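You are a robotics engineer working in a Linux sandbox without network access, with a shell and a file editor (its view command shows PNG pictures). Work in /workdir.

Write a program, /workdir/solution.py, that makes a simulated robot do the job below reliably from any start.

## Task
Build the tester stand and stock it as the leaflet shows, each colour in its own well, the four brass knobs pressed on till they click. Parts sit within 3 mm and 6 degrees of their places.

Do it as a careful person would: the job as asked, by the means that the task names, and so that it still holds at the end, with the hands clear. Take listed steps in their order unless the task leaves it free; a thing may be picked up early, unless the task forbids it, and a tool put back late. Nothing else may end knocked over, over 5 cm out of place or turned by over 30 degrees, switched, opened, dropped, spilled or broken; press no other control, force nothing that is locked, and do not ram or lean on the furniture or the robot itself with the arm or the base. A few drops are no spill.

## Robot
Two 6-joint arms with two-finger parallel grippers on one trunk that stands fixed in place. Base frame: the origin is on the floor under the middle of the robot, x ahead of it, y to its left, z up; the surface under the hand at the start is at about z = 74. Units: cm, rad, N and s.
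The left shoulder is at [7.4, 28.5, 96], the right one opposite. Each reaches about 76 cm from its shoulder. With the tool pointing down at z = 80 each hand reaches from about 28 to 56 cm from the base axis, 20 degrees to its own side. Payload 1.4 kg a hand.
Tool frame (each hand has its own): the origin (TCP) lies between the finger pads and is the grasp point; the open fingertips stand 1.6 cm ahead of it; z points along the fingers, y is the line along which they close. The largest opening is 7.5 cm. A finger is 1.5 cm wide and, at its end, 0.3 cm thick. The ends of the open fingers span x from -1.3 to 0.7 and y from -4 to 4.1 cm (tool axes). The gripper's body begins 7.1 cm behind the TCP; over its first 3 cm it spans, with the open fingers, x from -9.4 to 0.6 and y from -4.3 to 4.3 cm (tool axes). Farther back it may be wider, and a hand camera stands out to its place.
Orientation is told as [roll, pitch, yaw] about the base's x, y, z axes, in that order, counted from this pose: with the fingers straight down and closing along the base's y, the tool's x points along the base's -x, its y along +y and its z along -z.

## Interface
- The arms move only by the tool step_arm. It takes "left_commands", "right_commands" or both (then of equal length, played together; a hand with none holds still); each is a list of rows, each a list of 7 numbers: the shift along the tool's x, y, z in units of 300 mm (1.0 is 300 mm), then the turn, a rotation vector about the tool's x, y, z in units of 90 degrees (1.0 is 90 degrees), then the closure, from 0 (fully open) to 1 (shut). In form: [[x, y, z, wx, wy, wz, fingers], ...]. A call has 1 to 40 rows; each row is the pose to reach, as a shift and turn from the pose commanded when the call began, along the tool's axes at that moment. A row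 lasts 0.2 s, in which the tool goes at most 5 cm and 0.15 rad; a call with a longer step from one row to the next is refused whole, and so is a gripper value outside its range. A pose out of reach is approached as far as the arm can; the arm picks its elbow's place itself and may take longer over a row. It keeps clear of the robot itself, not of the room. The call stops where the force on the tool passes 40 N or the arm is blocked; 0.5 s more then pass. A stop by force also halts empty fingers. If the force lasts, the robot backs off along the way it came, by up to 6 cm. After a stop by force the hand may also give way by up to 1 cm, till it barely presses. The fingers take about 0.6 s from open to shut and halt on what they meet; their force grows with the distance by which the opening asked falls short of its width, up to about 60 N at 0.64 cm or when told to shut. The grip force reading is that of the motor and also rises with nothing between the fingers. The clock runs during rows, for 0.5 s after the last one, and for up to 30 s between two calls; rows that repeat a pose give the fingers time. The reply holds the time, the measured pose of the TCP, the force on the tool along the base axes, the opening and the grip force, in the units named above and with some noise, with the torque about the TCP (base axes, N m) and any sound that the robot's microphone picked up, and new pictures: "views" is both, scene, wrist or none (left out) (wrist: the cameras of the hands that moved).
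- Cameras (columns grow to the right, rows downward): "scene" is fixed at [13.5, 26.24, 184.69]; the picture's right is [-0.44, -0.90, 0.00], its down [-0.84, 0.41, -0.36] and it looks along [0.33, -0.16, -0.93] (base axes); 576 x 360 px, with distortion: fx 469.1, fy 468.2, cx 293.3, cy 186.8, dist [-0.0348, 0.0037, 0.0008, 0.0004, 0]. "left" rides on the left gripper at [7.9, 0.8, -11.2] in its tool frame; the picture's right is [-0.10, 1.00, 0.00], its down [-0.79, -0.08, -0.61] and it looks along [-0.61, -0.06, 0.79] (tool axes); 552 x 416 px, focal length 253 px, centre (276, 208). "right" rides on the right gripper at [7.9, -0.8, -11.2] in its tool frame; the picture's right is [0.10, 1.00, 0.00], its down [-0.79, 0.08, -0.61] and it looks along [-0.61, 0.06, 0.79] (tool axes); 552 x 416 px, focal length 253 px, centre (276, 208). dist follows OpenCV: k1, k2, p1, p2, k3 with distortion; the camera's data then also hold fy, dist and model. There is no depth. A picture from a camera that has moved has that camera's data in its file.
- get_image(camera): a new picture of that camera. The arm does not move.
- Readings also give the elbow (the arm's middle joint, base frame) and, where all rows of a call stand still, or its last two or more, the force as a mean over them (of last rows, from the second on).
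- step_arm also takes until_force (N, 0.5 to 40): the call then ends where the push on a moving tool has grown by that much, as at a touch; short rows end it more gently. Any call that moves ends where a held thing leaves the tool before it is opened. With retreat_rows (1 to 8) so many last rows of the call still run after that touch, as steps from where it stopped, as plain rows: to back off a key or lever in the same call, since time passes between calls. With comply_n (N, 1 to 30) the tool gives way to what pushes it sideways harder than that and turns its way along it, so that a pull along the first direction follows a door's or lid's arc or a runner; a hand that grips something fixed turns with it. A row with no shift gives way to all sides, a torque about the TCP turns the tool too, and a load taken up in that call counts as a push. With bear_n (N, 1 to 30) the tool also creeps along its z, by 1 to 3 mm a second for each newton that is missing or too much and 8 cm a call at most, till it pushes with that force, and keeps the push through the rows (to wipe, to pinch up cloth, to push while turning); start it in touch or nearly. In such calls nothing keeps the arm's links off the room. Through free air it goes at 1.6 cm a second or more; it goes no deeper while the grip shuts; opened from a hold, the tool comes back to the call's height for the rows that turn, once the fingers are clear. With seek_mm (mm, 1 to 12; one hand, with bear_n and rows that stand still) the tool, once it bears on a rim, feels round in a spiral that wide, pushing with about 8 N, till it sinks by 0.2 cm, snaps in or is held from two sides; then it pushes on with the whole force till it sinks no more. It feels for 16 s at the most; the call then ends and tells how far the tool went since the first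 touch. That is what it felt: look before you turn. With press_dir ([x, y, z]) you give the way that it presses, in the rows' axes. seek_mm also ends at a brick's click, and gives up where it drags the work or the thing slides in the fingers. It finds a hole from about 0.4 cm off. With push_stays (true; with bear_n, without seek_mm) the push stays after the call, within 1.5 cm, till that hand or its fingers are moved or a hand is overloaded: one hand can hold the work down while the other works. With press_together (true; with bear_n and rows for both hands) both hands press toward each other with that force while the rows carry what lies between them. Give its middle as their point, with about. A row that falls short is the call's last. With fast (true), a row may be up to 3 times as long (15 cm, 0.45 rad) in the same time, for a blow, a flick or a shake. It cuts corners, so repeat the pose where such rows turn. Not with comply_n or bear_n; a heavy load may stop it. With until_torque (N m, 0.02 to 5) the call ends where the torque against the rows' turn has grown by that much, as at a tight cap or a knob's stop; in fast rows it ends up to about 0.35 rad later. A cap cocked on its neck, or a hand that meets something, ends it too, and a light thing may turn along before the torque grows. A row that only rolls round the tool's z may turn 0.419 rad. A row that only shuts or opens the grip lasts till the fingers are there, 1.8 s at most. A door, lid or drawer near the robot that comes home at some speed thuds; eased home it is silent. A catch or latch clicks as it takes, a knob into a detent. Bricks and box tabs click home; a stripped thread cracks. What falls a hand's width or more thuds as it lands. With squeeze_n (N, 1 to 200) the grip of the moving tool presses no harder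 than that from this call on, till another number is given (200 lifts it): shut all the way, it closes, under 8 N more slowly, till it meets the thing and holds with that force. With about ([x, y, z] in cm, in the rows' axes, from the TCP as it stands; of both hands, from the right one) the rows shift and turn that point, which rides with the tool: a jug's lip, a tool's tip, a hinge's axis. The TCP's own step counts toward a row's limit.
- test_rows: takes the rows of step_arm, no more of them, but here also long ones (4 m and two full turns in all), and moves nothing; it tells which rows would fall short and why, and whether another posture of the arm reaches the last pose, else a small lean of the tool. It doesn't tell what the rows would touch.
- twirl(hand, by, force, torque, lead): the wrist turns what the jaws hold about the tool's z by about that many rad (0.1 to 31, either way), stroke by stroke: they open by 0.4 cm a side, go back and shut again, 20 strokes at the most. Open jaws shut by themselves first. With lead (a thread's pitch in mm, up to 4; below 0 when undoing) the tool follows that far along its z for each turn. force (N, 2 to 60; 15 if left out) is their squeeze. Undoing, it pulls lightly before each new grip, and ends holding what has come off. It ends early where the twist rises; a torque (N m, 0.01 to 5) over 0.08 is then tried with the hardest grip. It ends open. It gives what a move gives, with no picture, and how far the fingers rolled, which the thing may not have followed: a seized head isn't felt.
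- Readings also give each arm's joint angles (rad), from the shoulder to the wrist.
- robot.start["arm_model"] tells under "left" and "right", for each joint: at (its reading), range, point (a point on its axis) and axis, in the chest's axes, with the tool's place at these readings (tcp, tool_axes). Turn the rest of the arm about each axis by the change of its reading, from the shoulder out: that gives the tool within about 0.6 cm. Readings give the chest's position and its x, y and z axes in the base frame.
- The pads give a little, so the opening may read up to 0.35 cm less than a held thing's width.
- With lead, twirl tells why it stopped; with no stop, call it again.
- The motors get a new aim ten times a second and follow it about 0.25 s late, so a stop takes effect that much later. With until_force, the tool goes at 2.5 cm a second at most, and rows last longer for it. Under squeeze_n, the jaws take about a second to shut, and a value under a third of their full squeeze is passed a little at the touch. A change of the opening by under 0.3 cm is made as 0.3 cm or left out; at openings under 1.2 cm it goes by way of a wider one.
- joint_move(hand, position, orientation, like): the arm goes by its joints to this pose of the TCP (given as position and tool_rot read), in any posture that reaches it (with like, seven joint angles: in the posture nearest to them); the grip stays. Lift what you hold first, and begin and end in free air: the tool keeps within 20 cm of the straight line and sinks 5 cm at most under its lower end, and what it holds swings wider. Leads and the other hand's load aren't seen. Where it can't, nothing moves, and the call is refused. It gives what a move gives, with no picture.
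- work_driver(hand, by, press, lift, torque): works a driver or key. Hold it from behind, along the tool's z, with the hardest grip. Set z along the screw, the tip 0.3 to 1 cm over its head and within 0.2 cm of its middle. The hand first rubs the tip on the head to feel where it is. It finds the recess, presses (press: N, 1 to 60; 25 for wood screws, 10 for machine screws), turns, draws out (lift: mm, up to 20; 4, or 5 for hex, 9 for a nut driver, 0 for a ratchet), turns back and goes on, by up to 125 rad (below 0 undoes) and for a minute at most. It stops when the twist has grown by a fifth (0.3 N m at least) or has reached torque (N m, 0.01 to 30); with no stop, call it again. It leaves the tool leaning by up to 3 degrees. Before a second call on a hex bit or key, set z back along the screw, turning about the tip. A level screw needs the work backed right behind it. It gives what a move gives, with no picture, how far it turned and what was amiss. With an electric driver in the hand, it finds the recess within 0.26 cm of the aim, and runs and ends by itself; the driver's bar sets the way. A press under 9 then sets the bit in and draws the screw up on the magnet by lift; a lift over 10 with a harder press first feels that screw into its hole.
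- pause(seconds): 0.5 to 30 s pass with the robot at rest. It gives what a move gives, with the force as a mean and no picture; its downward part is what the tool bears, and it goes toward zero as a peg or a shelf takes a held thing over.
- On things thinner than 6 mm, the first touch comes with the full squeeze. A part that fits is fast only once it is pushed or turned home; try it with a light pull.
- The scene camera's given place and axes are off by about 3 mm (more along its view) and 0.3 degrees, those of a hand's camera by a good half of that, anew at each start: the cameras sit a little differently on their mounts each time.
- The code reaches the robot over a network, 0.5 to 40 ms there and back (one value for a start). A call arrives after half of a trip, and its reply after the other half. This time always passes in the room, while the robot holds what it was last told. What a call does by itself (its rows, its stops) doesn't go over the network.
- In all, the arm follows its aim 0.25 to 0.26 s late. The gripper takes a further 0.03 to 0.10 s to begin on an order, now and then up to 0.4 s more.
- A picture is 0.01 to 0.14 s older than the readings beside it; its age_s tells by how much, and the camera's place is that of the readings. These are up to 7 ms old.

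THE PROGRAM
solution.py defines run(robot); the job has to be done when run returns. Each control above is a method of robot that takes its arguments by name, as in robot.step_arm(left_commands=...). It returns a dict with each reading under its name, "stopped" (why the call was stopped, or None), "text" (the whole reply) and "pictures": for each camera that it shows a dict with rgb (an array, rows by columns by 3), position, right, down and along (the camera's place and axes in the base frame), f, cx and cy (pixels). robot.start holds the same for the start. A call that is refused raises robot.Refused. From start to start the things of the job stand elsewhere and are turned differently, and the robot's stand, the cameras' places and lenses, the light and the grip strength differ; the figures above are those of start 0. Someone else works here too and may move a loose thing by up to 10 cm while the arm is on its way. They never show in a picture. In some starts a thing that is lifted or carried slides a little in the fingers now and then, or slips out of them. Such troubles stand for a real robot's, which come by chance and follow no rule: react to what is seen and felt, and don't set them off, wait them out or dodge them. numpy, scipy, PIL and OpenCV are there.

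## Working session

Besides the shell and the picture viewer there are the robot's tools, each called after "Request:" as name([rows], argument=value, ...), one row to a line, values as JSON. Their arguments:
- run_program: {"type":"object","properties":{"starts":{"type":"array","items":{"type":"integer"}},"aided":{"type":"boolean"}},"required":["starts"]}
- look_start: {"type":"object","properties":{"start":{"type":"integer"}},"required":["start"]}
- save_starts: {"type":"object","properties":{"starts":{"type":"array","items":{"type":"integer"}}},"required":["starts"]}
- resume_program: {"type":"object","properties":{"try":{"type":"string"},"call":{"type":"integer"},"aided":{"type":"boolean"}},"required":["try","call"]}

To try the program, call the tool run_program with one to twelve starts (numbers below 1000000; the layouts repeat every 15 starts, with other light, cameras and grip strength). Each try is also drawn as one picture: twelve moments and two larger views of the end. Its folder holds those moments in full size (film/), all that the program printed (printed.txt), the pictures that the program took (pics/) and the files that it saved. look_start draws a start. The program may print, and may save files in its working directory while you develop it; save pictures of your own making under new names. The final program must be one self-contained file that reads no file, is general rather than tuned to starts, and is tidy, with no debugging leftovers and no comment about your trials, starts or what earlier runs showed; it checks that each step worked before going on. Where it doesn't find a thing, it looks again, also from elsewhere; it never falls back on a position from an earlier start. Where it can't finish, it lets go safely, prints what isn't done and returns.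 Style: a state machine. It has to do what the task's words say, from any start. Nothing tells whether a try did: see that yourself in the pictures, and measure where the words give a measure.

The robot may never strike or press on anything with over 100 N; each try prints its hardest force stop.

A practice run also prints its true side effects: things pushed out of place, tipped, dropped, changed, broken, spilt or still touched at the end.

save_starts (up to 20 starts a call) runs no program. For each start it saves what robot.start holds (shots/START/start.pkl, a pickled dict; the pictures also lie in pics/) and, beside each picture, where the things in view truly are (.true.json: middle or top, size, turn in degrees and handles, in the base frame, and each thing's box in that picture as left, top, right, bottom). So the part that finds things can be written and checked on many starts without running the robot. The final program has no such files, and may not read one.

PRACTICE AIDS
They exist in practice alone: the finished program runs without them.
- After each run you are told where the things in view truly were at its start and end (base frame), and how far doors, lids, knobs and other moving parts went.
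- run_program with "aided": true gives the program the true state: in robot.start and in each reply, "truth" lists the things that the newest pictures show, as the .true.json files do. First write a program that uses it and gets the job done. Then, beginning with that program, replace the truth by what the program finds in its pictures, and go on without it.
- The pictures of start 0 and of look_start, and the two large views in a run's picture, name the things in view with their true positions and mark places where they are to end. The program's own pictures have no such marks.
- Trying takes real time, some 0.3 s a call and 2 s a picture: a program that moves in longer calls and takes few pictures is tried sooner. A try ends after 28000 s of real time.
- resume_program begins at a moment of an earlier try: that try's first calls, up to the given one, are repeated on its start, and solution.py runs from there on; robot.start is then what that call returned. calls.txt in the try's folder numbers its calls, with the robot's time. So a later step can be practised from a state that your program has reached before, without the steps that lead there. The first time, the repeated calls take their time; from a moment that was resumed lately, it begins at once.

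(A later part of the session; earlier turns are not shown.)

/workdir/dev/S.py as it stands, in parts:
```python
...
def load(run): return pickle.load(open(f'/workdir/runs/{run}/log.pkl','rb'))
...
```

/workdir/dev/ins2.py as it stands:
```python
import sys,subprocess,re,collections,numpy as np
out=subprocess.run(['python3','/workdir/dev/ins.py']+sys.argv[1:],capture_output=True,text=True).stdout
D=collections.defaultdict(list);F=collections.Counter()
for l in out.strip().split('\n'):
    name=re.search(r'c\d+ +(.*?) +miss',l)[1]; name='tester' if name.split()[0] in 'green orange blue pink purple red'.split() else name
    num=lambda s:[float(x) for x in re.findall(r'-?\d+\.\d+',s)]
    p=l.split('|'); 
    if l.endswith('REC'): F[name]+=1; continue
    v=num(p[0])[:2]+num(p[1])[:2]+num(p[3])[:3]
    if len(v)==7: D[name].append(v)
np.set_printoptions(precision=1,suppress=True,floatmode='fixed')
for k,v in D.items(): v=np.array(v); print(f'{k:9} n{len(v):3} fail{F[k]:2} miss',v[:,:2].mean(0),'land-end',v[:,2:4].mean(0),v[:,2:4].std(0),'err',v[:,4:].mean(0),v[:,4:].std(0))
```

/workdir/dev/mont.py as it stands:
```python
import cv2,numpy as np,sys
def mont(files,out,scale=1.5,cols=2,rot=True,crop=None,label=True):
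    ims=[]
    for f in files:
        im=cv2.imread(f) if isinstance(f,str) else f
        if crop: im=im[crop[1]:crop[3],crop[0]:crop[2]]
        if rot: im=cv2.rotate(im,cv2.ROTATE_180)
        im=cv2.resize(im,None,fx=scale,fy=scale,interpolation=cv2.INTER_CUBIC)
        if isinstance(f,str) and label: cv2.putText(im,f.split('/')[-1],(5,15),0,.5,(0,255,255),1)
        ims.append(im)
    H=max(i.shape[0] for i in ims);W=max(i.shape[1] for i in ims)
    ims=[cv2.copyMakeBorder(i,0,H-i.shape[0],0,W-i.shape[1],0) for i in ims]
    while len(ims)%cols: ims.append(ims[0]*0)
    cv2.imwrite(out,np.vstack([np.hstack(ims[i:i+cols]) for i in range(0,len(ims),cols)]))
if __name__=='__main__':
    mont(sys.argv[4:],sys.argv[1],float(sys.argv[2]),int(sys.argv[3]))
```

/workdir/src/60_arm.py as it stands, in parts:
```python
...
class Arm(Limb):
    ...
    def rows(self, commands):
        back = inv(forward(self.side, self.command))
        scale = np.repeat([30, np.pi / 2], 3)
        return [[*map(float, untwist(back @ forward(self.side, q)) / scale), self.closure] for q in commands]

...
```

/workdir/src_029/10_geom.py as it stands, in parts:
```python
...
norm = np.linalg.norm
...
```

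```bash
cd /workdir && cp -r src src_030 && python3 dev/B.py 030 | sed -E 's/ \| c[0-9]+ [a-z ]+ [lr][0-9.]+\/[0-9]+\.{1,2}( \||$)/ |/g; s/\| c[0-9]+ [a-z ]+ [lr][0-9.]+\/[0-9]+\.{1,2} \|/|/g' | cut -c1-1100; for s in 26 28 29 17; do echo $s; awk '/FINISH/,0' runs/030_start$s/log.txt | grep error | awk '{print}' | grep -E "knob|panel" | cut -c1-100; done
```

```text
030_start15 c24 side pa l1.1/45.~ | c117 slotted l0.0/15 shove base [-39.5 10.6 0. 0. 0. 0. ] | c168 knob r1.8/50..~ | c296 name bo l5.1/52 shove rack [ 3.8 14.5 0. 0. -0. 24. ] | c318 name bo l3.6/65 !c319 no clear way for left arm | c394 orange  r0.5/40... | c515 red tes r0.1/20.~~~ !c536 red tester didn't go in. | c637 blotter r0.2/25. | c664 jar r0.1/25 !c666 jar isn't to be seen | c697  == end c703 t1384
030_start16 c27 side pa | c88 side pa l2.1/35.~~~~~~~~~ !c124 side panel didn't go in !c130 left arm can't reach !c135 left arm can't reach !c141 left arm can't reach !c146 left arm can't reach !c152 left arm can't reach !c157 left arm can't reach !c162 left arm can't reach !c167 left arm can't reach !c172 GIVEUP  | c177  == end c184 t446
030_start17 c24 side pa l1.5/50. | c79 plain s l0.4/5 shove plain shelf [17.6 9.6 0. 0. -0. 24. ] | c167 knob r0.9/45... | c295 name bo l0.8/37 shove rack [-16.8 18.5 0. 0. -0. 24. ] | c408 blue te r0.1/30 !c417 right arm held thing left tool | c511 red tes r0.0/15. | c616 blotter r0.2/30.. | c651 jar r0.1/20.~~~~~ !c678 jar didn't go in.~ | c699  == end c706 t1369
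030_start18 c24 side pa | c83 side pa l2.3/50.~~~ | c144 slotted l0.1/10 shove base [-20. -0.8 0. 0. 0. 6. ] | c161 slotted l3.6/45 !c163 slotted shelf isn't to be seen | c255 knob r0.1/20.~ | c318 knob r0.1/20.~ | c349 name bo l0.6/37 shove rack [-13.9 37.8 0. 0. -0. 14. ] | c461 blue te r0.1/30.. | c489 pink te r0.1/25 !c499 right arm held thing left tool | c600 blotter r0.1/25.. | c629 blotter r0.1/25.~~~ !c651 blotter holder didn't go in. | c671 blotter r0.1/25..~ | c704 blotter r0.2/30.~~~ !c727 blotter holder didn't go in.~ | c749 jar r0.1/25..~~~ !c774 jar didn't go in. | c792  == end c798 t1580
030_start20 c24 side pa | c79 side pa l2.3/50.~ | c108 plain s r1.3/40.~ | c142 slotted l0.1/15 shove base [-38.8 -12.7 0. -0. 0. 6. ] | c264 knob r0.3/30.. | c327 name bo l1.0/49 shove rack [-12.6 21.6 0. 0. -0. 6. ] | c344 name bo l2.9/60.. !c380 name board isn't seated | c472 blue te r0.7/35. | c582 blotter r0.2/30... | c667 blotter r0.1/25.~~~ !c690 blotter holder didn't go in. | c712 jar r0.0/15 !c722 right arm held thing left tool | c761  == end c768 t1471
030_start22 c24 side pa l1.0/50.. | c84 plain s l1.4/10.~ | c116 slotted l0.0/15 shove base [-39.3 11.3 0. 0. 0. 0. ] | c169 knob r0.8/45 !c169 no clear way for left arm | c180 knob r0.8/45..~ | c301 name bo l5.0/34 shove rack [-65.7 11.3 0. 0. -0. 38. ] | c356 green t l4.5/31 shove rack [ 19.8 -66.9 -0. 0. 0. -34.3] | c465 pink te r0.2/30.. | c579 blotter r0.2/25. | c692  == end c698 t1364
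030_start24 c24 side pa l1.7/60.. | c54 side pa l2.2/50.~~ | c185 knob r0.0/15.. | c217 knob r0.3/30..~ | c287 name bo l1.7/37 shove rack [-20. 0.8 0. 0. 0. 24. ] | c307 name bo l3.7/60.~ | c420 pink te r0.1/25. | c532 blotter r0.2/30. | c645  == end c652 t1278
030_start25 c24 side pa l1.9/55... | c121 slotted l0.6/15 shove slotted shelf [-19.8 -2.5 -0. -0. -0. 14. ] | c139 slotted l0.1/15 shove base [-19.9 -2. 0. -0. 0. 14. ] | c191 knob r0.4/35..~ | c227 knob r0.0/15.~ | c282 knob r0.1/20..~ | c313 name bo l1.3/49 shove rack [-98.5 39.1 0. 0. -0. 24. ] | c364 green t l1.4/49 shove rack [ 59.2 -44.4 -0. 0. 0. -15.1] | c462 pink te r0.1/25. | c514 red tes r0.1/20..~~~~ !c545 red tester didn't go in. | c565 blotter r0.1/25.~~~ !c586 blotter holder didn't go in.~~~ !c604 blotter holder didn't go in.~~~ !c620 blotter holder didn't go in.~~~ !c637 blotter holder didn't go in.~ | c661 blotter r0.1/25...~~ | c776 jar r0.1/25. | c804  == end c811 t1572
030_start26 c24 side pa | c107 plain s r0.5/30. | c140 slotted l0.5/10 shove slotted shelf [-65.6 -12. -0. -0. -0. -14. ] | c194 knob r0.7/40.~ | c226 knob r0.1/20..~ | c323 name bo l1.8/46 shove rack [ 0.8 15. 0. 0. 0. 24. ] | c345 name bo r0.2/20 shove base [-18.8 -16.5 -0. 0. 0. 24. ] !c363 right arm held thing left tool | c465 blue te r2.0/40. | c579 blotter r0.1/25..~~~ !c615 blotter holder didn't go in.. | c735 jar r0.0/15.~ | c762  == end c769 t1476
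030_start27 c24 side pa l1.2/45.. | c89 plain s r2.0/40 !c100 right arm held thing left tool | c234 knob r0.0/15.~~ !c264 knob didn't go in... | c332 knob r0.1/20.~~~ !c356 knob didn't go in.. | c383 name bo l1.0/49 shove rack [-37. 17.4 0. 0. 0. 24. ] | c405 name bo l0.0/15 shove base [-37.4 -6.6 0. 0. 0. 6. ] | c517 blue te r0.2/30. | c623 blotter r0.1/25.. | c707 blotter r0.1/25..~~~ !c736 blotter holder didn't go in.~ | c757 jar r0.1/15... | c789  == end c796 t1562
030_start28 c24 side pa | c110 plain s r1.4/40.. | c146 slotted r0.1/15 shove base [ 0. -0. 0. 0. 0. 14.] | c261 knob r0.1/25.. | c292 knob r0.0/20..~~~ !c322 knob didn't go in.. | c352 name bo l2.7/60..~ | c480 pink te r0.0/20. | c506 purple  r0.4/25.~~~~ !c529 purple tester didn't go in.. | c647 blotter r0.2/30. | c703 jar r0.1/15..~~~~ | c738  == end c745 t1450
030_start29 c24 side pa | c114 plain s l1.0/30... | c155 slotted l0.5/10 shove slotted shelf [-0. 0. 0. -0. -0. 24.] | c235 knob r0.4/35.~ | c294 knob r0.1/20...~ | c342 name bo l3.2/49 shove rack [ 5.6 13.9 0. 0. -0. 14. ] | c392 green t l0.8/45... | c450 blue te r0.6/40.~ | c561 blotter r0.1/25.~ | c648 blotter r0.1/25..~~~~~ !c677 blotter holder didn't go in.~ | c728  == end c734 t1403
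26
     error side panel [ 0.2  0.5  1.   0.7 -0.7  0.2] [0.11 1.02]
     error side panel [ 0.4  0.1  1.4 -0.4 -0.5 -0. ] [0.14 0.6 ]
     error knob [ 0.3 -0.1 -6.1  0.9  0.2 37.7] [0.61 0.96]
     error knob [ 0.7  0.7 -0.4  0.1  0.4 16.1] [0.11 0.4 ]
     error knob [-0.4  0.  -3.9 -0.5  0.4 28.3] [0.4  0.63]
     error knob [-0.1  0.1  0.1 -0.4  0.9  7.3] [0.01 0.98]
28
     error side panel [ 0.1  0.1  3.7  0.  -0.5  0.3] [0.37 0.54]
     error side panel [0.2 0.9 0.8 0.7 0.2 0.4] [0.12 0.76]
     error knob [-0.   0.3  0.4 -0.3  0.4 10. ] [0.05 0.55]
     error knob [ 0.2  0.4 -2.8 -0.1  0.1  7. ] [0.29 0.14]
     error knob [-0.3  0.2 -0.  -0.8  0.5 13. ] [0.03 0.97]
     error knob [-0.2  0.3 -2.4 -0.5 -0.6  6.7] [0.24 0.76]
29
     error side panel [ 3.3  2.2 -0.2  1.5 -2.3  1.3] [0.4  3.06]
     error side panel [ 0.5  0.7  2.   0.2 -1.1  0.3] [0.22 1.14]
     error knob [  1.3   0.1  -2.1  -1.8   2.3 -37.3] [0.25 2.86]
     error knob [ 0.3  0.3 -4.5 -0.2  0.1  7.4] [0.45 0.22]
     error knob [ 0.2  0.2 -1.1  0.1  0.4 45.4] [0.12 0.38]
     error knob [ 0.6  1.1 -0.5 -1.9  0.6 14.5] [0.14 2.03]
17
     error side panel [-0.9  0.1  0.3  0.2  0.2 -0. ] [0.1  0.29]
     error side panel [ 0.3  0.7  0.9  0.2  0.1 -0.1] [0.12 0.29]
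     error knob [-0.4  0.4 -5.4  0.5  0.   7.6] [0.54 0.49]
     error knob [-0.2  0.2  0.6 -0.  -0.2 14.7] [0.07 0.23]
     error knob [-0.7 -0.4 -0.3 -0.2  0.9 37.7] [0.09 0.86]
     error knob [-0.2  0.3 -0.2 -0.   0.1 16.3] [0.04 0.07]
```

```bash
cd /workdir && python3 dev/ins2.py 030; python3 dev/ins.py 030 | grep -E "REC"; echo;  python3 dev/ins.py 030_start25 blotter
```

```text
side pan  n 29 fail 1 miss [-0.1  0.1] land-end [ 0.1 -0.0] [0.6 0.4] err [ 0.1 -0.2  0.3] [0.6 0.3 0.4]
plain sh  n 11 fail 0 miss [0.3 0.0] land-end [ 0.3 -0.1] [0.6 0.5] err [-0.4  0.4  0.3] [0.3 0.5 0.3]
slotted   n 11 fail 0 miss [-0.1  0.0] land-end [0.4 0.1] [0.6 0.7] err [-0.5 -0.1  0.7] [0.6 0.4 0.3]
knob      n 44 fail 3 miss [ 0.1 -0.1] land-end [-0.3 -0.3] [0.7 1.0] err [-0.1  0.2  1.1] [0.7 0.6 0.9]
name boa  n 12 fail 0 miss [-0.1 -0.0] land-end [0.1 0.4] [0.7 0.5] err [ 0.2 -0.1  0.0] [0.3 0.6 0.4]
tester    n 66 fail 3 miss [-0.0 -0.1] land-end [0.4 0.3] [0.6 0.4] err [-0.4 -0.1  0.3] [0.4 0.3 0.2]
blotter   n 45 fail10 miss [-0.1 -0.1] land-end [0.2 0.2] [0.7 0.6] err [ 0.1 -0.1  0.0] [0.7 0.3 0.4]
jar       n 11 fail 2 miss [-0.2 -0.1] land-end [0.2 0.1] [0.4 0.4] err [-0.2 -0.1  0.5] [0.5 0.3 0.4]
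0_15 c529  red test miss -0.2 -0.6 h 0.80 | land-end -6.1 -1.3  0.5 | b1 -6.2 -1.3  0.3 .~~~ | err  9.5  0.5  9.3 REC
0_16 c107  side pan miss -0.8 -0.0 h 0.76 | land-end -5.0  0.3  3.8 | b1 -5.4  0.9  3.0 ..~..~~~.~~~~~ | err 24.6  0.1 10.3 REC
0_17 c668  jar      miss  0.4 -0.4 h 0.78 | land-end -1.1  0.3  2.4 | b1  0.0  1.6  1.4 ..~~~~~ | err  0.3 -0.7  4.5 REC
0_18 c644  blotter  miss -0.1 -0.7 h 0.63 | land-end -2.0 -3.9  1.8 | b1 -2.1 -3.7  1.7 .~~~ | err  3.5  7.5 12.1 REC
0_18 c720  blotter  miss  0.4  0.1 h 0.83 | land-end -1.6 -4.7 -0.1 | b1 -1.6 -4.7 -0.1 .~~~ | err  0.8  7.3 11.8 REC
0_18 c767  jar      miss  0.2 -0.5 h 0.93 | land-end  0.2 -6.0  0.1 | b1  0.4 -6.3  0.1 .~~~ | err -1.1  7.4  8.2 REC
0_20 c683  blotter  miss  0.1 -0.4 h 0.76 | land-end -2.2 -6.6  0.0 | b1 -2.3 -6.5  0.1 .~~~ | err  3.3  8.9 12.1 REC
0_25 c536  red test miss -0.3 -0.1 h 0.89 | land-end -1.9  0.7  1.7 | b1 -1.6  0.8  2.1 .~.~~~ | err  2.8 -2.5  9.1 REC
0_25 c579  blotter  miss -0.6 -0.6 h 0.88 | land-end -0.3  1.7  0.2 | b1  1.1  2.1 -0.2 .~~~ | err  1.3 -1.1 12.0 REC
0_25 c597  blotter  miss -0.5 -0.1 h 1.03 | land-end -6.1  0.3 -1.5 | b1 -6.3  0.1 -1.9 .~~~ | err  8.5 -1.2 14.5 REC
0_25 c613  blotter  miss  0.4  0.4 h 0.92 | land-end -1.1  1.9 -0.1 | b1 -1.4  2.0 -0.5 .~~~ | err  3.1 -3.8 14.1 REC
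0_25 c630  blotter  miss  0.0 -0.0 h 0.89 | land-end -0.3  2.8 -0.5 | b1 -0.3  2.7 -0.5 .~~~ | err  3.7 -2.2 16.6 REC
0_26 c608  blotter  miss -0.2  0.0 h 0.83 | land-end -5.5  0.3 -1.0 | b1 -5.3  0.4 -0.9 .~~~ | err  6.0 -0.7 13.0 REC
0_27 c256  knob     miss  0.2  0.1 h 0.80 | land-end  7.9  5.2  9.3 | b1  7.8  5.5  9.2 .~~.. | err -7.8 -9.3  0.8 REC
0_27 c346  knob     miss  0.5 -0.5 h 0.91 | land-end 12.1  4.0 10.6 | b1 12.0  4.0 10.5 .~.~~.. | err -12.8 -5.9 -1.9 REC
0_27 c729  blotter  miss  0.8  0.2 h 0.77 | land-end -1.8 -5.1  0.5 | b1 -1.8 -5.2  0.3 .~~~ | err -0.1  7.5 12.0 REC
0_28 c311  knob     miss  0.8  0.4 h 0.62 | land-end -7.3  1.9 10.7 | b1 -10.0  1.0  5.9 ...~~~.. | err  7.5 -6.1 -0.5 REC
0_28 c520  purple t miss  0.3  0.0 h 0.91 | land-end -3.6 -1.5  2.5 | b1 -3.8 -1.4  2.4 .~.~~~ | err  6.8 -1.0  9.4 REC
0_29 c667  blotter  miss  0.2 -0.6 h 0.74 | land-end -4.5  8.6  3.4 | b1 -5.2  8.1  2.4 ..~~~~~ | err  5.1 -13.4 11.2 REC

0_25 c579  blotter  miss -0.6 -0.6 h 0.88 | land-end -0.3  1.7  0.2 | b1  1.1  2.1 -0.2 .~~~ | err  1.3 -1.1 12.0 REC
0_25 c597  blotter  miss -0.5 -0.1 h 1.03 | land-end -6.1  0.3 -1.5 | b1 -6.3  0.1 -1.9 .~~~ | err  8.5 -1.2 14.5 REC
0_25 c613  blotter  miss  0.4  0.4 h 0.92 | land-end -1.1  1.9 -0.1 | b1 -1.4  2.0 -0.5 .~~~ | err  3.1 -3.8 14.1 REC
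0_25 c630  blotter  miss  0.0 -0.0 h 0.89 | land-end -0.3  2.8 -0.5 | b1 -0.3  2.7 -0.5 .~~~ | err  3.7 -2.2 16.6 REC
0_25 c650  blotter  miss  0.7  0.0 h 0.69 | land-end  3.7  0.9 11.7 | b1  3.6  0.9 11.5 .~.. | err -3.6 -0.3  2.1 REL
0_25 c682  blotter  miss -0.0  0.1 h 0.91 | land-end  0.1  0.5 11.6 | b1  0.7  0.8  9.9 ..~~... | err -0.1 -0.6  0.2 REL
0_25 c712  blotter  miss  0.0  0.4 h 0.86 | land-end -0.2  0.3 11.1 | b1  0.0  0.2  3.1 ... | err  0.4 -0.4 -0.2 REL
0_25 c739  blotter  miss -0.7 -0.5 h 0.84 | land-end  0.8  0.5 11.2 | b1  0.0 -0.2  4.4 ... | err -0.2 -0.1  0.3 REL
0_25 c765  blotter  miss -0.6  0.0 h 0.76 | land-end  0.6  1.3 14.3 | b1 -0.4  0.6 10.7 .... | err  0.2 -0.6 -0.3 REL
```

```bash
cd /workdir && awk '/^== c88 /,/^== c141/' runs/030_start16/log.txt | grep -vE " app " | cut -c1-210 | sed -n 1,75p
```

```text
== c88 t194 PLAN side panel (19)
     error side panel [ 93.2 185.3  -2.    0.    0.  -11.2] [20.74 11.22]
     left cost 2.1 pinch [3.4 0.  7.6] pitch 35 cpu 0.0 
== c88 t194 PICK side panel (19)
  c89 199.5 l travel.follow n21 dq[ 423   11  -64  -19 -474 -633] p[64.17 19.62 88.23] w2.59 F[9.1, -1.8, 0.9] 
   pic c90 l: side pa 0.92/131/0.9 [-0.2 -0.2 -0.2  0.2 -0.2  0.1]
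      true [12.6 30.9  6.2] z[74.6, 85.8] yaw-12 est [12.31 31.02  6.19] yaw-11.2
  c91 202.6 l straight.follow n8 dq[  4 124 -27 -85  -3  -1] p[65.48 19.56 82.94] w2.59 F[-11.8, 1.9, -0.5] 
   pic c94 l: side pa 0.79/144/0.8 [ 0.1 -0.2  0.1 -0.  -0.  -0.2]
      true [12.6 30.9  6.2] z[74.6, 85.8] yaw-12 est [12.32 31.    6.2 ] yaw-11.4
     miss 1.4 [-0.3  1.7 -0.8  0.1  0.   0.1] h-0.08
  c95 209.2 l shut.rest n6 dq[ 1 -1  0 -2  2  1] p[65.81 19.38 82.71] w1.13 F[-5.7, 1.8, 0.2] 
  c96 211.5 l straight.follow n9 dq[  0 -15 -70  86  -2   0] p[65.81 19.38 85.1 ] w1.11 F[0.0, 0.4, -4.5] 
   pic c97 l: !side pa 0.60/104/2.3 [ 0.1  1.5 -1.   0.5 -0.5 -1.2]; side pa 0.96/115/2.5 [  0.4   0.5 -14.8   0.3  -0.7   0.1]; !side pa 0.74/116/3.4 [ 15.4  -0.3  -9.5  -0.2 -13.5   0.3]
      true [12.4 30.8  7.1] z[75.5, 86.8] yaw-12 est [12.23 30.91  7.15] yaw-11.3
== c97 t212 CARRY side panel (19)
  c98 216.8 l travel.follow n17 dq[-399 -200  178   93 -315 -512] p[55.13  2.09 89.7 ] w1.11 F[9.9, -6.5, 0.4] 
  c99 222.6 r travel.follow n24 dq[   -6   229  -425   570  -793 -1241] p[ 50.25 -14.6   87.41] w7.51 F[-7.7, 0.4, -0.3] 
   pic c100 l: base 1.00/76/0.6 [ 0.9  0.8 -0.5  0.1 -0.1  0.1]; side pa 0.95/117/0.3 [ 0.4 -0.   0.1  0.  -0.4 -0. ]
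   pic c100 r: base 0.98/223/2.0 [ 1.3 -2.6 -0.4  0.1  0.1 -0.1]; side pa 0.92/146/0.4 [ 0.3 -0.   0.3  0.  -0.1 -0. ]
      true [ 2.  12.6 11.7] z[80.1, 91.4] yaw0 est [ 1.86 12.58 11.84] yaw0.1
  c101 225.6 l straight.follow n6 dq[  8  70   0 -65   0  14] p[55.89  1.75 86.67] w1.11 F[-8.9, 5.5, -1.7] 
== c101 t226 ALIGN side panel (19)
   pic c107 l: base 0.99/73/0.6 [ 0.  -0.2 -0.2 -0.  -0.  -0.2]; side pa 0.94/118/0.3 [ 0.2 -0.  -0.1  0.  -0.1  0. ]
   pic c107 r: base 0.98/199/0.8 [ 0.1  0.2  0.4  0.1 -0.1  0.1]; side pa 0.84/152/0.9 [ 0.6 -0.  -0.7 -0.  -0.2  0. ]; !side pa 0.82/152/0.6 [ 0.5 -0.2 -0.9 -0.4 -0.1  0.2]; !side pa 0.82/152/0.6 [ 0.7 -0.9 -0
      true [ 3.4 12.4  8.7] z[77.1, 88.4] yaw0 est [ 3.23 12.38  8.76] yaw0.0
     miss 1.2 [-0.8 -0.   0.  -0.1  0.3 -0. ] h0.76
== c107 t236 INSERT side panel (19)
  c108 238.0 l sink.follow n2 dq[ 0 12 -3  3  0  0] p[56.25  1.88 86.24] w1.11 F[-0.9, -0.7, 1.6] 
  c109 238.9 l sink.bear n2 dq[ 0 -1  3 -1  2  0] p[56.21  1.94 86.16] w1.11 F[1.4, -0.3, 1.5] 
  c110 239.9 l sink.bear n2 dq[ 0 -1  2 -1  0  2] p[56.19  1.94 86.11] w1.11 F[1.4, -0.9, 0.6] 
  c111 244.4 l wiggle n20 dq[  1  11  -7 -10  -5  -7] p[56.47  1.81 85.95] w1.11 F[2.4, -0.5, 2.8] 
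  c112 245.3 l sink.bear n2 dq[ 1 -3  4 -2  1  1] p[56.48  1.9  85.86] w1.11 F[2.8, -2.3, 3.2] 
  c113 246.3 l sink.bear n2 dq[-3 -1  2 -3 -2  5] p[56.51  1.92 85.86] w1.11 F[5.8, -4.8, 4.6] 
  c114 250.8 l wiggle n20 dq[-1  1  1 -6 -4 -1] p[56.64  1.91 85.9 ] w1.11 F[-2.6, 2.7, 2.5] 
  c115 255.4 l wiggle n20 dq[ 1  6 -9  1 -5 -2] p[56.81  1.9  85.91] w1.11 F[1.5, -1.8, 4.2] 
  c116 260.1 l wiggle n21 dq[  1  -5  12 -13   2  -6] p[56.82  1.86 85.77] w1.11 F[-2.0, 1.4, 2.1] 
  c117 261.0 l sink.bear n2 dq[ 1 -2  3 -2  2  3] p[56.83  1.89 85.79] w1.11 F[8.3, -5.6, 5.4] 
  c118 265.6 l wiggle n20 dq[-2  1 -5 10  3  1] p[56.73  1.91 85.84] w1.11 F[-5.5, 4.6, 1.0] 
  c119 270.1 l wiggle n20 dq[ 2  0  1  0 -1  2] p[56.73  1.92 85.85] w1.11 F[-5.9, 4.0, 1.5] 
  c120 274.9 l wiggle n21 dq[-1  2  0 -8 -4 -4] p[56.86  1.86 85.88] w1.11 F[-6.2, 4.4, 2.1] 
  c121 279.6 l wiggle n21 dq[  0   5 -14  17   2  -4] p[56.78  1.86 85.88] w1.11 F[-1.9, 0.9, 2.6] 
  c122 285.9 l wiggle n29 dq[ 3 -2  1  0  5  0] p[56.75  1.85 85.86] w1.11 F[0.3, -1.1, 2.2] 
     sunk 0.16 of 1.6
  c123 286.7 l insert.rest n1 dq[ 2 -2  3 -4  0  1] p[56.82  1.95 85.86] w1.11 F[-0.7, -0.5, -1.4] 
   pic c124 l: base 1.00/70/0.4 [ 0.9  0.1 -0.5 -0.1 -0.1 -0.1]; side pa 0.88/105/3.6 [ 9.2  0.7 -3.5  0.2 -5.2 -0.5]
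   pic c124 r: base 0.99/182/1.1 [-0.9  0.2  0.   0.1 -0.  -0. ]; !side pa 0.48/126/0.5 [ 1.  -0.2 -0.2 -0.  -0.7  0. ]; !side pa 0.89/125/4.5 [ 9.   0.2 -3.  -0.  -6.   0.4]; side pa 0.89/117/1.4 [ 9.5  1.1 -3
      true [ 4.5 12.5  7.3] z[74.8, 87.8] yaw0 est [ 4.39 12.5   7.32] yaw0.7
     error side panel [ 24.6   0.1  10.3   0.  -11.    0.7] [ 2.66 11.01]
== c124 t287 RECOVER side panel (19) TROUBLE the side panel didn't go in
  c125 288.7 l recover.rest n1 dq[ 1  0 -1  0  0  0] p[56.82  1.96 85.93] w1.11 F[-3.4, 1.6, -1.6] 
  c126 291.2 l straight.follow n10 dq[  1  -2 -97 112   2   3] p[56.73  2.05 88.42] w1.11 F[-0.3, -0.2, -3.3] 
   pic c127 l: side pa 0.95/115/0.5 [-0.7 -0.5  0.4 -0.3  0.2 -0. ]
   pic c127 r: side pa 0.88/152/0.7 [ 0.9  0.5 -0.6  0.1 -0.2  0. ]
      true [ 4.3 12.6  9.7] z[77.2, 90.2] yaw0 est [ 4.2  12.63  9.72] yaw0.5
== c127 t292 CARRY side panel (19)
== c127 t292 CARRY side panel (20)
  c128 296.1 l travel.follow n15 dq[ 387  251 -494  391  324  503] p[61.69 20.34 87.14] w1.11 F[2.1, -0.4, 0.5] 
  c129 300.4 r travel.follow n18 dq[ 328  650 -859 -245  103  589] p[59.07  7.85 82.05] w7.51 F[-3.3, -3.1, 1.0] 
   pic c130 l: rack 0.83/220/1.3 [-1.9 -0.1 -0.1 -0.2  0.1 -0. ]; side pa 0.95/117/0.7 [-0.3 -0.2  0.2 -0.1  0.   0.1]
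   pic c130 r: rack 0.90/251/1.8 [-1.9  1.4  2.6  0.2  0.1  0.2]; side pa 0.89/72/2.3 [-0.9  0.3  1.7  0.   0.1 -0.1]
      true [ 8.2 31.6  9.3] z[77.5, 89.1] yaw-11 est [ 8.01 31.68  9.35] yaw-11.1
== c130 t301 RECOVER side panel (20) TROUBLE the left arm can't reach
  c131 302.3 l recover.rest n1 dq[-1 -6 10 -6 -2 -1] p[61.81 20.33 87.17] w1.11 F[3.7, -0.9, -0.8] 
   pic c132 l: side pa 0.97/117/0.5 [-0.1 -0.1 -0.2 -0.1 -0.1  0.1]
   pic c132 r: side pa 0.89/74/0.6 [-0.1  0.1  0.4  0.   0.1 -0. ]
      true [ 8.2 31.6  9.3] z[77.5, 89.1] yaw-11 est [ 7.98 31.72  9.34] yaw-11.1
== c132 t303 CARRY side panel (20)
  c133 313.1 l travel.follow n38 dq[  0 -17  34  -3  -1  -2] p[61.42 20.38 87.1 ] w1.11 F[2.9, -0.6, 1.0] 
  c134 315.0 r travel.follow n6 dq[ 24 -73 117 -60  58  51] p[58.33  8.37 82.41] w7.51 F[11.8, 5.8, -1.6] 
   pic c135 l: rack 0.81/235/0.8 [-0.2 -0.4 -0.2 -0.2  0.  -0.1]; side pa 0.94/119/0.6 [ 0.  -0.2 -0.2 -0.  -0.1  0.1]
   pic c135 r: rack 0.92/247/1.7 [ 0.3  0.8  1.7  0.2 -0.  -0. ]; side pa 0.85/85/1.1 [ 0.  -0.   0.7  0.   0.  -0.1]; !side pa 0.88/77/0.3 [ 0.  -0.1  0.8  0.1  0.1 -0.3]; !side pa 0.90/77/0.7 [ 0.   0.1  0.7 
      true [ 7.8 31.7  9.3] z[77.4, 89.1] yaw-11 est [ 7.55 31.79  9.32] yaw-11.0
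== c135 t316 RECOVER side panel (20) TROUBLE the left arm can't reach
  c136 317.0 l recover.rest n1 dq[  0 -11  23 -11   1   0] p[61.38 20.43 87.05] w1.11 F[5.0, -0.6, 0.0] 
```

```bash
cd /workdir && for x in "17 413 420" "18 495 502" "20 718 725" "27 96 103" "26 359 366" "15 664 672" "18 161 168"; do set -- $x; echo "--- start $1"; awk -v a=$2 -v b=$3 '{if(match($0,/ c[0-9]+ /)){n=substr($0,RSTART+2,RLENGTH-3)+0}} n>=a&&n<=b' runs/030_start$1/log.txt | grep -vE " app |miss" | sed 's/ dq\[[^]]*\]//' | cut -c1-200; done
```

```text
--- start 17
   pic c413 r: blue te 0.90/126/0.5 [ 0.3  0.4 -0.2  0.  -0.   0.2]
      true [ -7.37 -22.27   4.1 ] z[74.0, 82.2] yaw43 est [ -7.27 -22.3    4.1 ] yaw-9.9
  c414 792.3 r shut.rest n6 p[ 41.4  -22.26  81.89] w1.64 F[-0.8, -0.6, -0.1] 
  c415 793.9 r straight.follow n5 p[ 41.21 -22.3   83.1 ] w1.64 F[-1.2, -0.3, -5.1] 
   pic c416 r: blue te 0.90/88/1.1 [-0.   0.9  0.1  0.6  0.3 -0.1]
      true [ -7.58 -22.34   5.4 ] z[75.2, 83.5] yaw43 est [ -7.47 -22.39   5.35] yaw-9.9
== c416 t795 CARRY blue tester (9)
  c417 797.9 r travel.follow n19 p[ 43.95 -11.94  97.24] w0.0 F[0.0, -0.2, 0.8] stopped in row 8 (right hand): the held thing left the tool; the commanded pose is now the measured one
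== c417 t798 RECOVER blue tester (9) TROUBLE the right arm stopped in row 8 (right hand): the held thing left the tool; the commanded pose is now the measured one
  c418 798.7 r let_go.rest n1 p[ 43.93 -11.92  97.22] w0.0 F[-1.5, -0.2, -1.2] 
  c419 799.8 r let_go.rest n3 p[ 43.99 -12.03  97.21] w3.78 F[0.1, 0.5, -0.1] 
  c420 801.9 r straight.follow n8 p[ 42.96 -12.63 101.31] w3.78 F[0.3, -0.6, -1.8] 
== c420 t802 SEARCH blue tester (9)
--- start 18
  c495 989.6 r shut.rest n6 p[ 48.72 -34.85  81.78] w1.63 F[-0.6, -0.4, 1.1] 
  c496 991.2 r straight.follow n5 p[ 48.61 -34.84  82.89] w1.63 F[0.1, -0.1, -3.8] 
   pic c497 r: pink te 0.84/86/0.3 [-0.2 -0.1  0.1 -0.   0.2  0. ]; !pink te 0.86/86/0.2 [-0.1 -0.  -0.   0.1  0.3  0. ]; !pink te 0.85/86/0.2 [-0.3 -0.1  0.1 -0.   0.3  0. ]
      true [ -2.5  -27.09   5.3 ] z[75.2, 83.4] yaw182 est [ -2.62 -27.18   5.3 ] yaw2.6
== c497 t992 CARRY pink tester (8)
  c498 996.7 l travel.follow n19 p[ 29.19  29.69 101.02] w7.5 F[4.5, -0.2, 2.4] 
  c499 999.8 r travel.follow n27 p[ 44.95 -34.32  90.11] w0.0 F[0.6, 0.2, -0.2] stopped in row 6 (right hand): the held thing left the tool; the commanded pose is now the measured one
== c499 t1000 RECOVER pink tester (8) TROUBLE the right arm stopped in row 6 (right hand): the held thing left the tool; the commanded pose is now the measured one
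  c500 1000.6 r let_go.rest n1 p[ 44.96 -34.3   90.12] w0.0 F[2.1, -0.8, 1.6] 
  c501 1002.1 r let_go.rest n3 p[ 44.95 -34.31  90.12] w3.79 F[2.1, 0.3, -0.8] 
  c502 1004.3 r straight.follow n8 p[ 43.87 -34.19  94.49] w3.79 F[0.5, -0.7, -3.0] 
== c502 t1004 SEARCH pink tester (8)
--- start 20
  c718 1365.0 r shut.rest n6 p[ 43.34 -48.32  78.07] w4.12 F[1.1, -0.2, 0.1] 
  c719 1366.5 r straight.follow n5 p[ 43.25 -48.25  79.27] w4.12 F[-0.5, 0.1, -3.2] 
   pic c720 r: jar 0.97/69/0.8 [-0.5  0.3 -0.2  0.2  0.3 -0. ]
== c720 t1367 CARRY jar (1)
  c721 1371.4 l travel.follow n17 p[ 29.06  30.   100.82] w7.52 F[-0.3, -0.8, -3.3] 
  c722 1375.1 r travel.follow n32 p[ 43.61 -27.57  85.63] w0.0 F[-1.7, 0.0, -0.6] stopped in row 10 (right hand): the held thing left the tool; the commanded pose is now the measured one
== c722 t1375 RECOVER jar (1) TROUBLE the right arm stopped in row 10 (right hand): the held thing left the tool; the commanded pose is now the measured one
  c723 1375.8 r let_go.rest n1 p[ 43.6  -27.54  85.63] w0.0 F[0.2, -0.2, 0.1] 
  c724 1377.4 r let_go.rest n3 p[ 43.61 -27.53  85.63] w6.2 F[0.4, -0.4, -1.3] 
  c725 1379.5 r straight.follow n8 p[ 43.14 -27.41  90.01] w6.2 F[-1.1, 0.0, -2.7] 
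== c725 t1380 SEARCH jar (1)
--- start 27
   pic c96 r: plain s 0.92/192/0.7 [-0.  -0.6 -0.2  0.  -0.   0.1]
      true [-15.09  30.85   0.7 ] z[74.0, 75.4] yaw-16 est [-15.23  30.81   0.7 ] yaw-15.9
  c97 208.9 r shut.rest n6 p[34.32 26.97 75.68] w4.98 F[-3.0, -5.9, -0.1] 
  c98 210.4 r straight.follow n5 p[34.34 27.01 76.93] w4.98 F[0.3, 1.8, -4.6] 
   pic c99 r: plain s 0.82/169/1.2 [ 0.3 -0.3 -0.8  0.1 -0.1  0.2]; !plain s 0.82/169/0.5 [ 0.3 -0.3 -0.9  0.  -0.   0.2]; !plain s 0.82/169/0.9 [ 0.3 -0.3 -0.8  0.1 -0.1  0.2]
      true [-15.07  30.75   1.7 ] z[74.9, 76.5] yaw-16 est [-15.17  30.78   1.82] yaw-15.9
== c99 t211 CARRY plain shelf (18)
  c100 214.9 r travel.follow n27 p[33.34 23.63 84.78] w0.0 F[-0.3, 0.6, 0.3] stopped in row 6 (right hand): the held thing left the tool; the commanded pose is now the measured one
== c100 t215 RECOVER plain shelf (18) TROUBLE the right arm stopped in row 6 (right hand): the held thing left the tool; the commanded pose is now the measured one
  c101 215.7 r let_go.rest n1 p[33.31 23.65 84.78] w0.0 F[0.5, -0.6, -0.8] 
  c102 216.8 r let_go.rest n3 p[33.31 23.67 84.79] w6.82 F[0.2, -1.2, -0.5] 
  c103 218.9 r straight.follow n8 p[32.6  22.28 88.87] w6.82 F[3.1, 7.9, -0.1] 
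== c103 t219 SEARCH plain shelf (18)
--- start 26
  c359 685.4 r drag n3 p[41.22  2.05 77.7 ] w3.84 F[5.8, 7.6, -1.4] 
  c360 686.6 r drag n3 p[40.67  1.57 77.68] w3.84 F[4.8, 8.2, -1.1] 
  c361 687.7 r drag n3 p[40.08  1.1  77.66] w3.84 F[4.1, 7.6, -1.2] 
  c362 688.8 r drag n3 p[39.57  0.53 77.63] w3.87 F[5.2, 7.9, -0.4] 
  c363 690.4 r drag n3 p[38.34 -0.19 78.01] w0.0 F[-0.1, -0.3, -0.1] stopped in row 3 (right hand): the held thing left the tool; the commanded pose is now the measured one
== c363 t690 RECOVER name board (12) TROUBLE the right arm stopped in row 3 (right hand): the held thing left the tool; the commanded pose is now the measured one
  c364 691.1 r let_go.rest n1 p[38.31 -0.17 78.01] w0.0 F[-0.7, -0.8, -0.4] 
  c365 692.3 r let_go.rest n3 p[38.27 -0.46 78.13] w5.38 F[0.9, -0.1, 1.1] 
  c366 694.2 r straight.follow n7 p[37.58 -1.03 82.29] w5.38 F[1.2, -0.2, -3.2] 
== c366 t694 SEARCH name board (12)
--- start 15
   pic c664 l: base 0.80/1311/0.7 [ 0.2 -0.1  0.4 -0.   0.  -0.1]; blotter 0.84/90/0.3 [-0.1 -0.1  0.4 -0.  -0.1 -0.5]
   pic c664 r: base 0.83/1164/1.1 [-0.2  1.1  0.4  0.1  0.   0.1]; blotter 0.79/94/0.7 [-0.2  0.4 -0.3  0.3 -0.1  0.6]
      true [-6.56  2.05  5.4 ] z[75.2, 83.6] yaw2 est [-6.61  2.02  5.44] yaw0.3
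     error blotter holder [-0.2  0.   0.4 -0.2  0.2  0.3] [0.04 0.37]
== c664 t1294 PLAN jar (1)
     error jar [  79.7 -539.4  -16.     0.    -0.     8.9] [54.55  0.  ]
     right cost 0.1 pinch [0.  0.  3.4] pitch 25 cpu 0.1 
== c664 t1294 PICK jar (1)
  c665 1301.0 r travel.follow n28 p[ 43.23 -41.95  82.68] w6.21 F[0.8, 0.9, 2.7] 
   pic c666 r: !jar 0.00/104/0.0 [-0.  0. -0.  0. -0. -0.]; !jar 0.02/104/1.8 [-7.8 -8.   0.1 -0.   0.  -0. ]; !?jar 0.79/47/0.5 [-1.7  0.5  0.2 -0.   0.  -0.1]; !?jar 0.79/47/1.7 [ 3.2 -4.4  0.3  0. 
== c666 t1302 RECOVER jar (1) TROUBLE the jar isn't to be seen
== c666 t1302 SEARCH jar (1)
  c667 1305.2 r travel.follow n9 p[ 37.35 -42.86  89.21] w7.49 F[0.9, 0.1, -3.2] 
   pic c668 r: !jar 0.02/106/0.4 [-1.9 -1.5 -0.   0.  -0.  -0. ]; !jar 0.02/106/0.3 [-1.9 -1.5  0.   0.  -0.  -0. ]; ?jar 0.65/104/0.4 [-1.2  0.  -0.1  0.  -0.   0. ]; !?jar 0.00/7/0.0 [0. 0. 0. 0. 0.
  c669 1313.0 l travel.follow n28 p[41.17  2.72 89.16] w7.49 F[-6.6, 5.7, -1.6] 
   pic c670 l: base 0.83/1351/0.6 [ 0.3  0.7 -0.1  0.2  0.   0.1]
      true [0.  0.  1.2] z[74.0, 76.4] yaw0 est [ 0.  -0.   1.2] yaw-0.0
== c670 t1314 PLAN jar (1)
     error jar [   7.9 -560.9  -16.     0.    -0.     4.9] [56.12  0.  ]
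     right cost 0.1 pinch [0.  0.  3.4] pitch 25 cpu 0.1 
== c670 t1314 PICK jar (1)
  c671 1316.7 r travel.follow n9 p[ 35.87 -43.57  82.46] w6.29 F[5.5, -2.0, -1.0] 
   pic c672 r: jar 0.82/104/0.7 [ 0.7  0.3 -0.5  0.  -0.1 -5.5]
--- start 18
   pic c161 l: base 0.82/467/0.6 [ 0.3 -2.3 -0.2  0.1  0.  -0.9]
      true [0.  0.  1.2] z[74.0, 76.4] yaw0 est [0.  0.  1.2] yaw-0.0
     shove left [-5.9  1.9  0.   0.   0.  -0.2]
== c161 t333 PLAN slotted shelf (17)
     error slotted shelf [-17.7 345.7 -98.2   0.   -0.    6.3] [35.98  6.31]
     left cost 3.6 pinch [0.  4.  1.3] pitch 45 cpu 0.5 
== c161 t333 PICK slotted shelf (17)
  c162 340.9 l travel.follow n29 p[50.09 33.41 79.89] w7.36 F[-2.0, -1.5, 0.1] 
   pic c163 l: !slotted 0.21/272/0.5 [ 0.6  0.1 -0.2  0.  -0.  -0.1]; !slotted 0.70/296/6.9 [41.  -6.5 -0.3 -0.  -0.1  0.6]
      true [ 7.54 38.97  0.7 ] z[74.0, 75.4] yaw7 est [ 3.9  34.65  0.7 ] yaw6.4
== c163 t342 RECOVER slotted shelf (17) TROUBLE the slotted shelf isn't to be seen
== c163 t342 SEARCH slotted shelf (17)
  c164 348.1 l travel.follow n24 p[44.18 27.72 87.23] w7.36 F[5.3, 0.1, -0.3] 
   pic c165 l: !slotted 0.20/340/2.1 [-1.8 -0.4 -0.6 -0.1 -0.1  0.3]; !slotted 0.44/316/5.0 [30.3 -3.7 -0.1  0.   0.2  0.6]; !?slotted 1.00/309/1.4 [ 5.7  6.1  0.   0.   0.  -1.1]; !?slotted 0.99/309/
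      true [ 7.54 38.97  0.7 ] z[74.0, 75.4] yaw7 est [ 3.89 34.67  0.7 ] yaw6.4
  c166 352.8 l travel.follow n11 p[43.84 22.56 86.25] w7.36 F[5.3, -0.9, -0.6] 
   pic c167 l: !slotted 0.38/328/5.2 [27.8  5.7  0.5  0.2 -0.1  0.2]; !slotted 0.69/312/5.5 [42.1 15.8 -0.1  0.  -0.2  0.6]
      true [ 7.54 38.97  0.7 ] z[74.0, 75.4] yaw7 est [ 3.9  34.63  0.7 ] yaw6.4
  c168 358.9 l travel.follow n19 p[44.28 32.28 86.31] w7.36 F[5.4, -0.6, -0.1] 
```

```bash
cd /workdir && for x in "17 420 432" "18 502 514" "20 725 738" "27 103 116" "18 163 180"; do set -- $x; echo "--- start $1"; awk -v a=$2 -v b=$3 '{if(match($0,/ c[0-9]+ /)){n=substr($0,RSTART+2,RLENGTH-3)+0}} n>=a&&n<=b' runs/030_start$1/log.txt | grep -E "^==|pic|true|cost" | sed 's/ \[[-0-9. ]*\]\(;\|$\)/;/g' | cut -c1-190|head -16; done; python3 - <<'EOF'
import pickle
for s,c in ((17,417),(18,499),(20,722),(27,100)):
    R=pickle.load(open(f'/workdir/runs/030_start{s}/rec.pkl','rb'))
    r=R[c-1]; print(s,r['n'],r['r'].get('heard'),[R[k]['r'].get('heard') for k in range(c,c+3)], r['r']['text'][-300:].replace('\n',' | ')[:0])
EOF
```

```text
--- start 17
== c420 t802 SEARCH blue tester (9)
   pic c423 l: base 0.88/814/0.6;
      true [0.  0.  1.2] z[74.0, 76.4] yaw0 est [-0.   0.   1.2] yaw0.0
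   pic c425 l: slotted 0.78/556/0.4;
      true [ 5.74  0.   10.5 ] z[83.8, 85.2] yaw0 est [ 5.7   0.06 10.52] yaw-0.3
== c425 t812 SURVEY blue tester (9)
   pic c429 r: ?blue te 0.83/121/1.4
== c432 t828 PLAN blue tester (9)
     right cost 0.1 pinch [ 0.  -0.   7.3] pitch 30 cpu 0.3 
== c432 t828 PICK blue tester (9)
--- start 18
== c502 t1004 SEARCH pink tester (8)
   pic c505 r: base 0.87/881/0.7;
      true [0.  0.  1.2] z[74.0, 76.4] yaw0 est [ 0.  -0.   1.2] yaw0.0
   pic c507 r: plain s 0.98/253/0.8;
      true [0.21 0.09 6.1 ] z[79.4, 80.8] yaw0 est [0.12 0.08 6.12] yaw0.1
== c507 t1014 SURVEY pink tester (8)
   pic c511 r: ?pink te 0.79/126/1.7
== c514 t1028 PLAN pink tester (8)
     right cost 0.1 pinch [-0.   0.   7.3] pitch 25 cpu 0.3 
== c514 t1028 PICK pink tester (8)
--- start 20
== c725 t1380 SEARCH jar (1)
   pic c728 r: base 0.87/1400/0.6;
      true [0.  0.  1.2] z[74.0, 76.4] yaw0 est [-0.   0.   1.2] yaw-0.0
== c728 t1386 SURVEY jar (1)
   pic c732 r: ?jar 0.92/106/0.4
== c735 t1400 PLAN jar (1)
     right cost 0.0 pinch [-0.   0.   3.4] pitch 15 cpu 0.3 
== c735 t1400 PICK jar (1)
   pic c737 r: jar 0.88/104/0.7;
--- start 27
== c103 t219 SEARCH plain shelf (18)
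   pic c106 r: base 0.91/488/0.5;
      true [0.  0.  1.2] z[74.0, 76.4] yaw0 est [ 0.  -0.   1.2] yaw-0.0
   pic c108 r: side pa 0.92/165/0.4;
      true [  3.01 -12.47   6.4 ] z[74.8, 86.0] yaw0 est [  3.   -12.5    6.41] yaw-0.0
   pic c111 l: side pa 0.78/168/0.4;
      true [ 3.09 12.43  6.4 ] z[74.8, 86.0] yaw0 est [ 3.01 12.5   6.41] yaw-0.3
== c111 t236 SURVEY plain shelf (18)
   pic c114 l: ?plain s 1.00/279/1.0
--- start 18
   pic c163 l: !slotted 0.21/272/0.5; !slotted 0.70/296/6.9;
      true [ 7.54 38.97  0.7 ] z[74.0, 75.4] yaw7 est [ 3.9  34.65  0.7 ] yaw6.4
== c163 t342 RECOVER slotted shelf (17) TROUBLE the slotted shelf isn't to be seen
== c163 t342 SEARCH slotted shelf (17)
   pic c165 l: !slotted 0.20/340/2.1; !slotted 0.44/316/5.0; !?slotted 1.00/309/1.4; !?slotted 0.99/309/1.8; !?slotted 0.00/2/0.0;
      true [ 7.54 38.97  0.7 ] z[74.0, 75.4] yaw7 est [ 3.89 34.67  0.7 ] yaw6.4
   pic c167 l: !slotted 0.38/328/5.2; !slotted 0.69/312/5.5;
      true [ 7.54 38.97  0.7 ] z[74.0, 75.4] yaw7 est [ 3.9  34.63  0.7 ] yaw6.4
   pic c169 l: !slotted 0.23/318/2.8; !slotted 0.66/360/5.2;
      true [ 7.54 38.97  0.7 ] z[74.0, 75.4] yaw7 est [ 3.87 34.63  0.7 ] yaw6.4
   pic c171 r: base 0.93/578/0.5;
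      true [0.  0.  1.2] z[74.0, 76.4] yaw0 est [-0.   0.   1.2] yaw0.0
   pic c173 r: side pa 0.76/113/0.3;
      true [  3.04 -12.44   6.4 ] z[74.8, 86.0] yaw0 est [  3.01 -12.5    6.37] yaw-0.0
   pic c175 l: side pa 0.76/117/2.3;
      true [ 2.98 12.52  6.4 ] z[74.8, 86.0] yaw0 est [ 2.96 12.56  6.46] yaw0.0
17 417 None [None, None, None] 
18 499 None [None, None, None] 
20 722 None [None, None, None] 
27 100 None [None, None, None] 
```

```bash
cd /workdir && ls runs/030_start17/film | head -30; ls runs/030_start17/pics | sed -n 1,4p; cat dev/ov.py; grep -E "pic c42[0-9]" runs/030_start17/log.txt | cut -c1-20 | tr '\n' ' '; grep -E "pic c50[0-9]" runs/030_start18/log.txt | cut -c1-20| tr '\n' ' '
```

```text
00_0s.png
01_41s.png
02_96s.png
03_142s.png
04_200s.png
05_326s.png
06_453s.png
07_709s.png
08_833s.png
09_977s.png
10_1211s.png
11_1369s.png
000_left.json
000_left.png
000_right.json
000_right.png
# ov.py RUN scale cols call[side] ... : montage of overlays, turned upright
import sys,glob
sys.path.insert(0,'/workdir/dev')
from mont import mont
run=sys.argv[1]; F=[]
for a in sys.argv[4:]:
    n=a.rstrip('lrb'); F+=sorted(glob.glob(f'/workdir/runs/{run}/o{int(n):04d}{a[len(n):]}*.jpg'))
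mont(F,'/workdir/tmp/m.png',float(sys.argv[2]),int(sys.argv[3]))
   pic c423 l: base     pic c425 l: slott    pic c429 r: ?blue    pic c505 r: base     pic c507 r: plain 
```

```bash
cd /workdir && python3 - <<'EOF'
import pickle,numpy as np
np.set_printoptions(precision=1,suppress=True)
for s,c,name in ((17,417,'blue'),(18,499,'pink'),(20,722,'jar'),(27,100,'plain')):
    R=pickle.load(open(f'/workdir/runs/030_start{s}/rec.pkl','rb'))
    last=None
    for r in R[c-8:c+22]:
        for t in r['r'].get('truth') or []:
            if name in t['name'] and (t['centre'],t['yaw'])!=last: last=(t['centre'],t['yaw']); print(s,r['n'],t['centre'],t['yaw'],t.get('tilt'))
    r=R[c-1]; rows=np.array(r['kw']['right_commands']); print('   rows dist',np.linalg.norm(rows[:11,:3],axis=1)*30, 'dt',round(r['r']['time_s']-R[c-2]['r']['time_s'],2), R[c-2]['r']['right_position'],r['r']['right_position'])
EOF
grep -n "jar" runs/030_start20/log.txt | grep -E "error" | tail -4 | cut -c1-120; grep -hE "pic c.*; (side pa|plain s|slotted|name bo|[a-z ]+te|orange |purple |red tes|jar|blotter|knob) [0-9./]+ \[ *-?[0-9.]+ +-?[0-9.]+ +-[0-9]{1,2}\.[0-9]" runs/030_start*/log.txt | wc -l; cat tmp/a4.py
```

```text
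17 410 [41.6, -22.1, 78.1] -40.0 0
17 415 [41.4, -22.2, 79.4] -40.0 1
17 417 [44.0, -16.9, 78.1] -6.0 0
17 439 [43.9, -17.0, 79.3] -6.0 1
   rows dist [ 0.9  1.4  3.3  6.1  9.4 12.6 15.4 17.5 18.8 19.7 19.7] dt 3.3 [41.06, -22.14, 83.55] [43.69, -11.76, 97.73]
18 492 [48.7, -35.1, 78.1] 96.0 0
18 496 [48.6, -35.0, 79.2] 96.0 1
18 497 [48.6, -35.0, 79.3] 96.0 1
18 498 [48.7, -35.0, 79.4] 96.0 1
18 499 [46.7, -34.2, 78.1] 108.0 0
   rows dist [ 1.3  2.7  5.1  6.9  7.8  7.   7.2  7.7  8.8 10.6 13.1] dt 3.1 [48.45, -34.92, 83.13] [44.76, -34.57, 90.14]
   rows dist [ 1.6  2.6  4.   5.8  8.1 10.8 14.  17.4 21.  24.6 28. ] dt 3.7 [43.65, -47.78, 79.31] [43.89, -27.24, 85.53]
27 93 [35.6, 29.8, 74.7] -116.0 0
27 97 [35.6, 29.7, 74.7] -116.0 0
27 98 [35.6, 29.7, 75.7] -116.0 0
27 100 [34.4, 26.6, 74.7] -111.0 0
   rows dist [ 0.4  2.1  4.6  6.4  7.3  7.8  8.5  9.6 11.3 13.6 16.5] dt 3.8 [34.19, 27.9, 77.8] [33.1, 24.46, 85.53]
1306:     error jar [-0.9  0.3  0.9 -0.5 -0.6  2.1] [0.13 0.78]
1313:     error jar [-0.8  0.1  0.8 -0.3 -0.3  1.9] [0.11 0.42]
1330:     error jar [-0.6  0.1  0.6 -0.2 -0.2  1.9] [0.09 0.26]
1353:     error jar [-0.6  0.1  0.6 -0.2 -0.2  1.9] [0.09 0.26]
802
import re,glob
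import numpy as np
for f in sorted(glob.glob('runs/02*/log.txt')+glob.glob('runs/019*/log.txt')):
    st=''
    for l in open(f):
        if l.startswith('=='): st=l.strip()[3:40]
        if 'pic c' not in l: continue
        for m in re.finditer(r'!(\S+ ?\S*?) ([\d.]+)/(\d+)/([\d.]+) \[([^\]]*)\]; (\S+ ?\S*?) ([\d.]+)/(\d+)/([\d.]+) \[([^\]]*)\]',l):
            if m[1]==m[6]:
                x=np.array(m[10].split(),float)
                if np.abs(x[:3]).max()>1.5 or np.abs(x[3:]).max()>2.5: print(f[5:16],l.split(':')[0].strip(),st,'|',m[1],m[2],m[3],m[4],'->',m[7],m[8],m[9],x)
```

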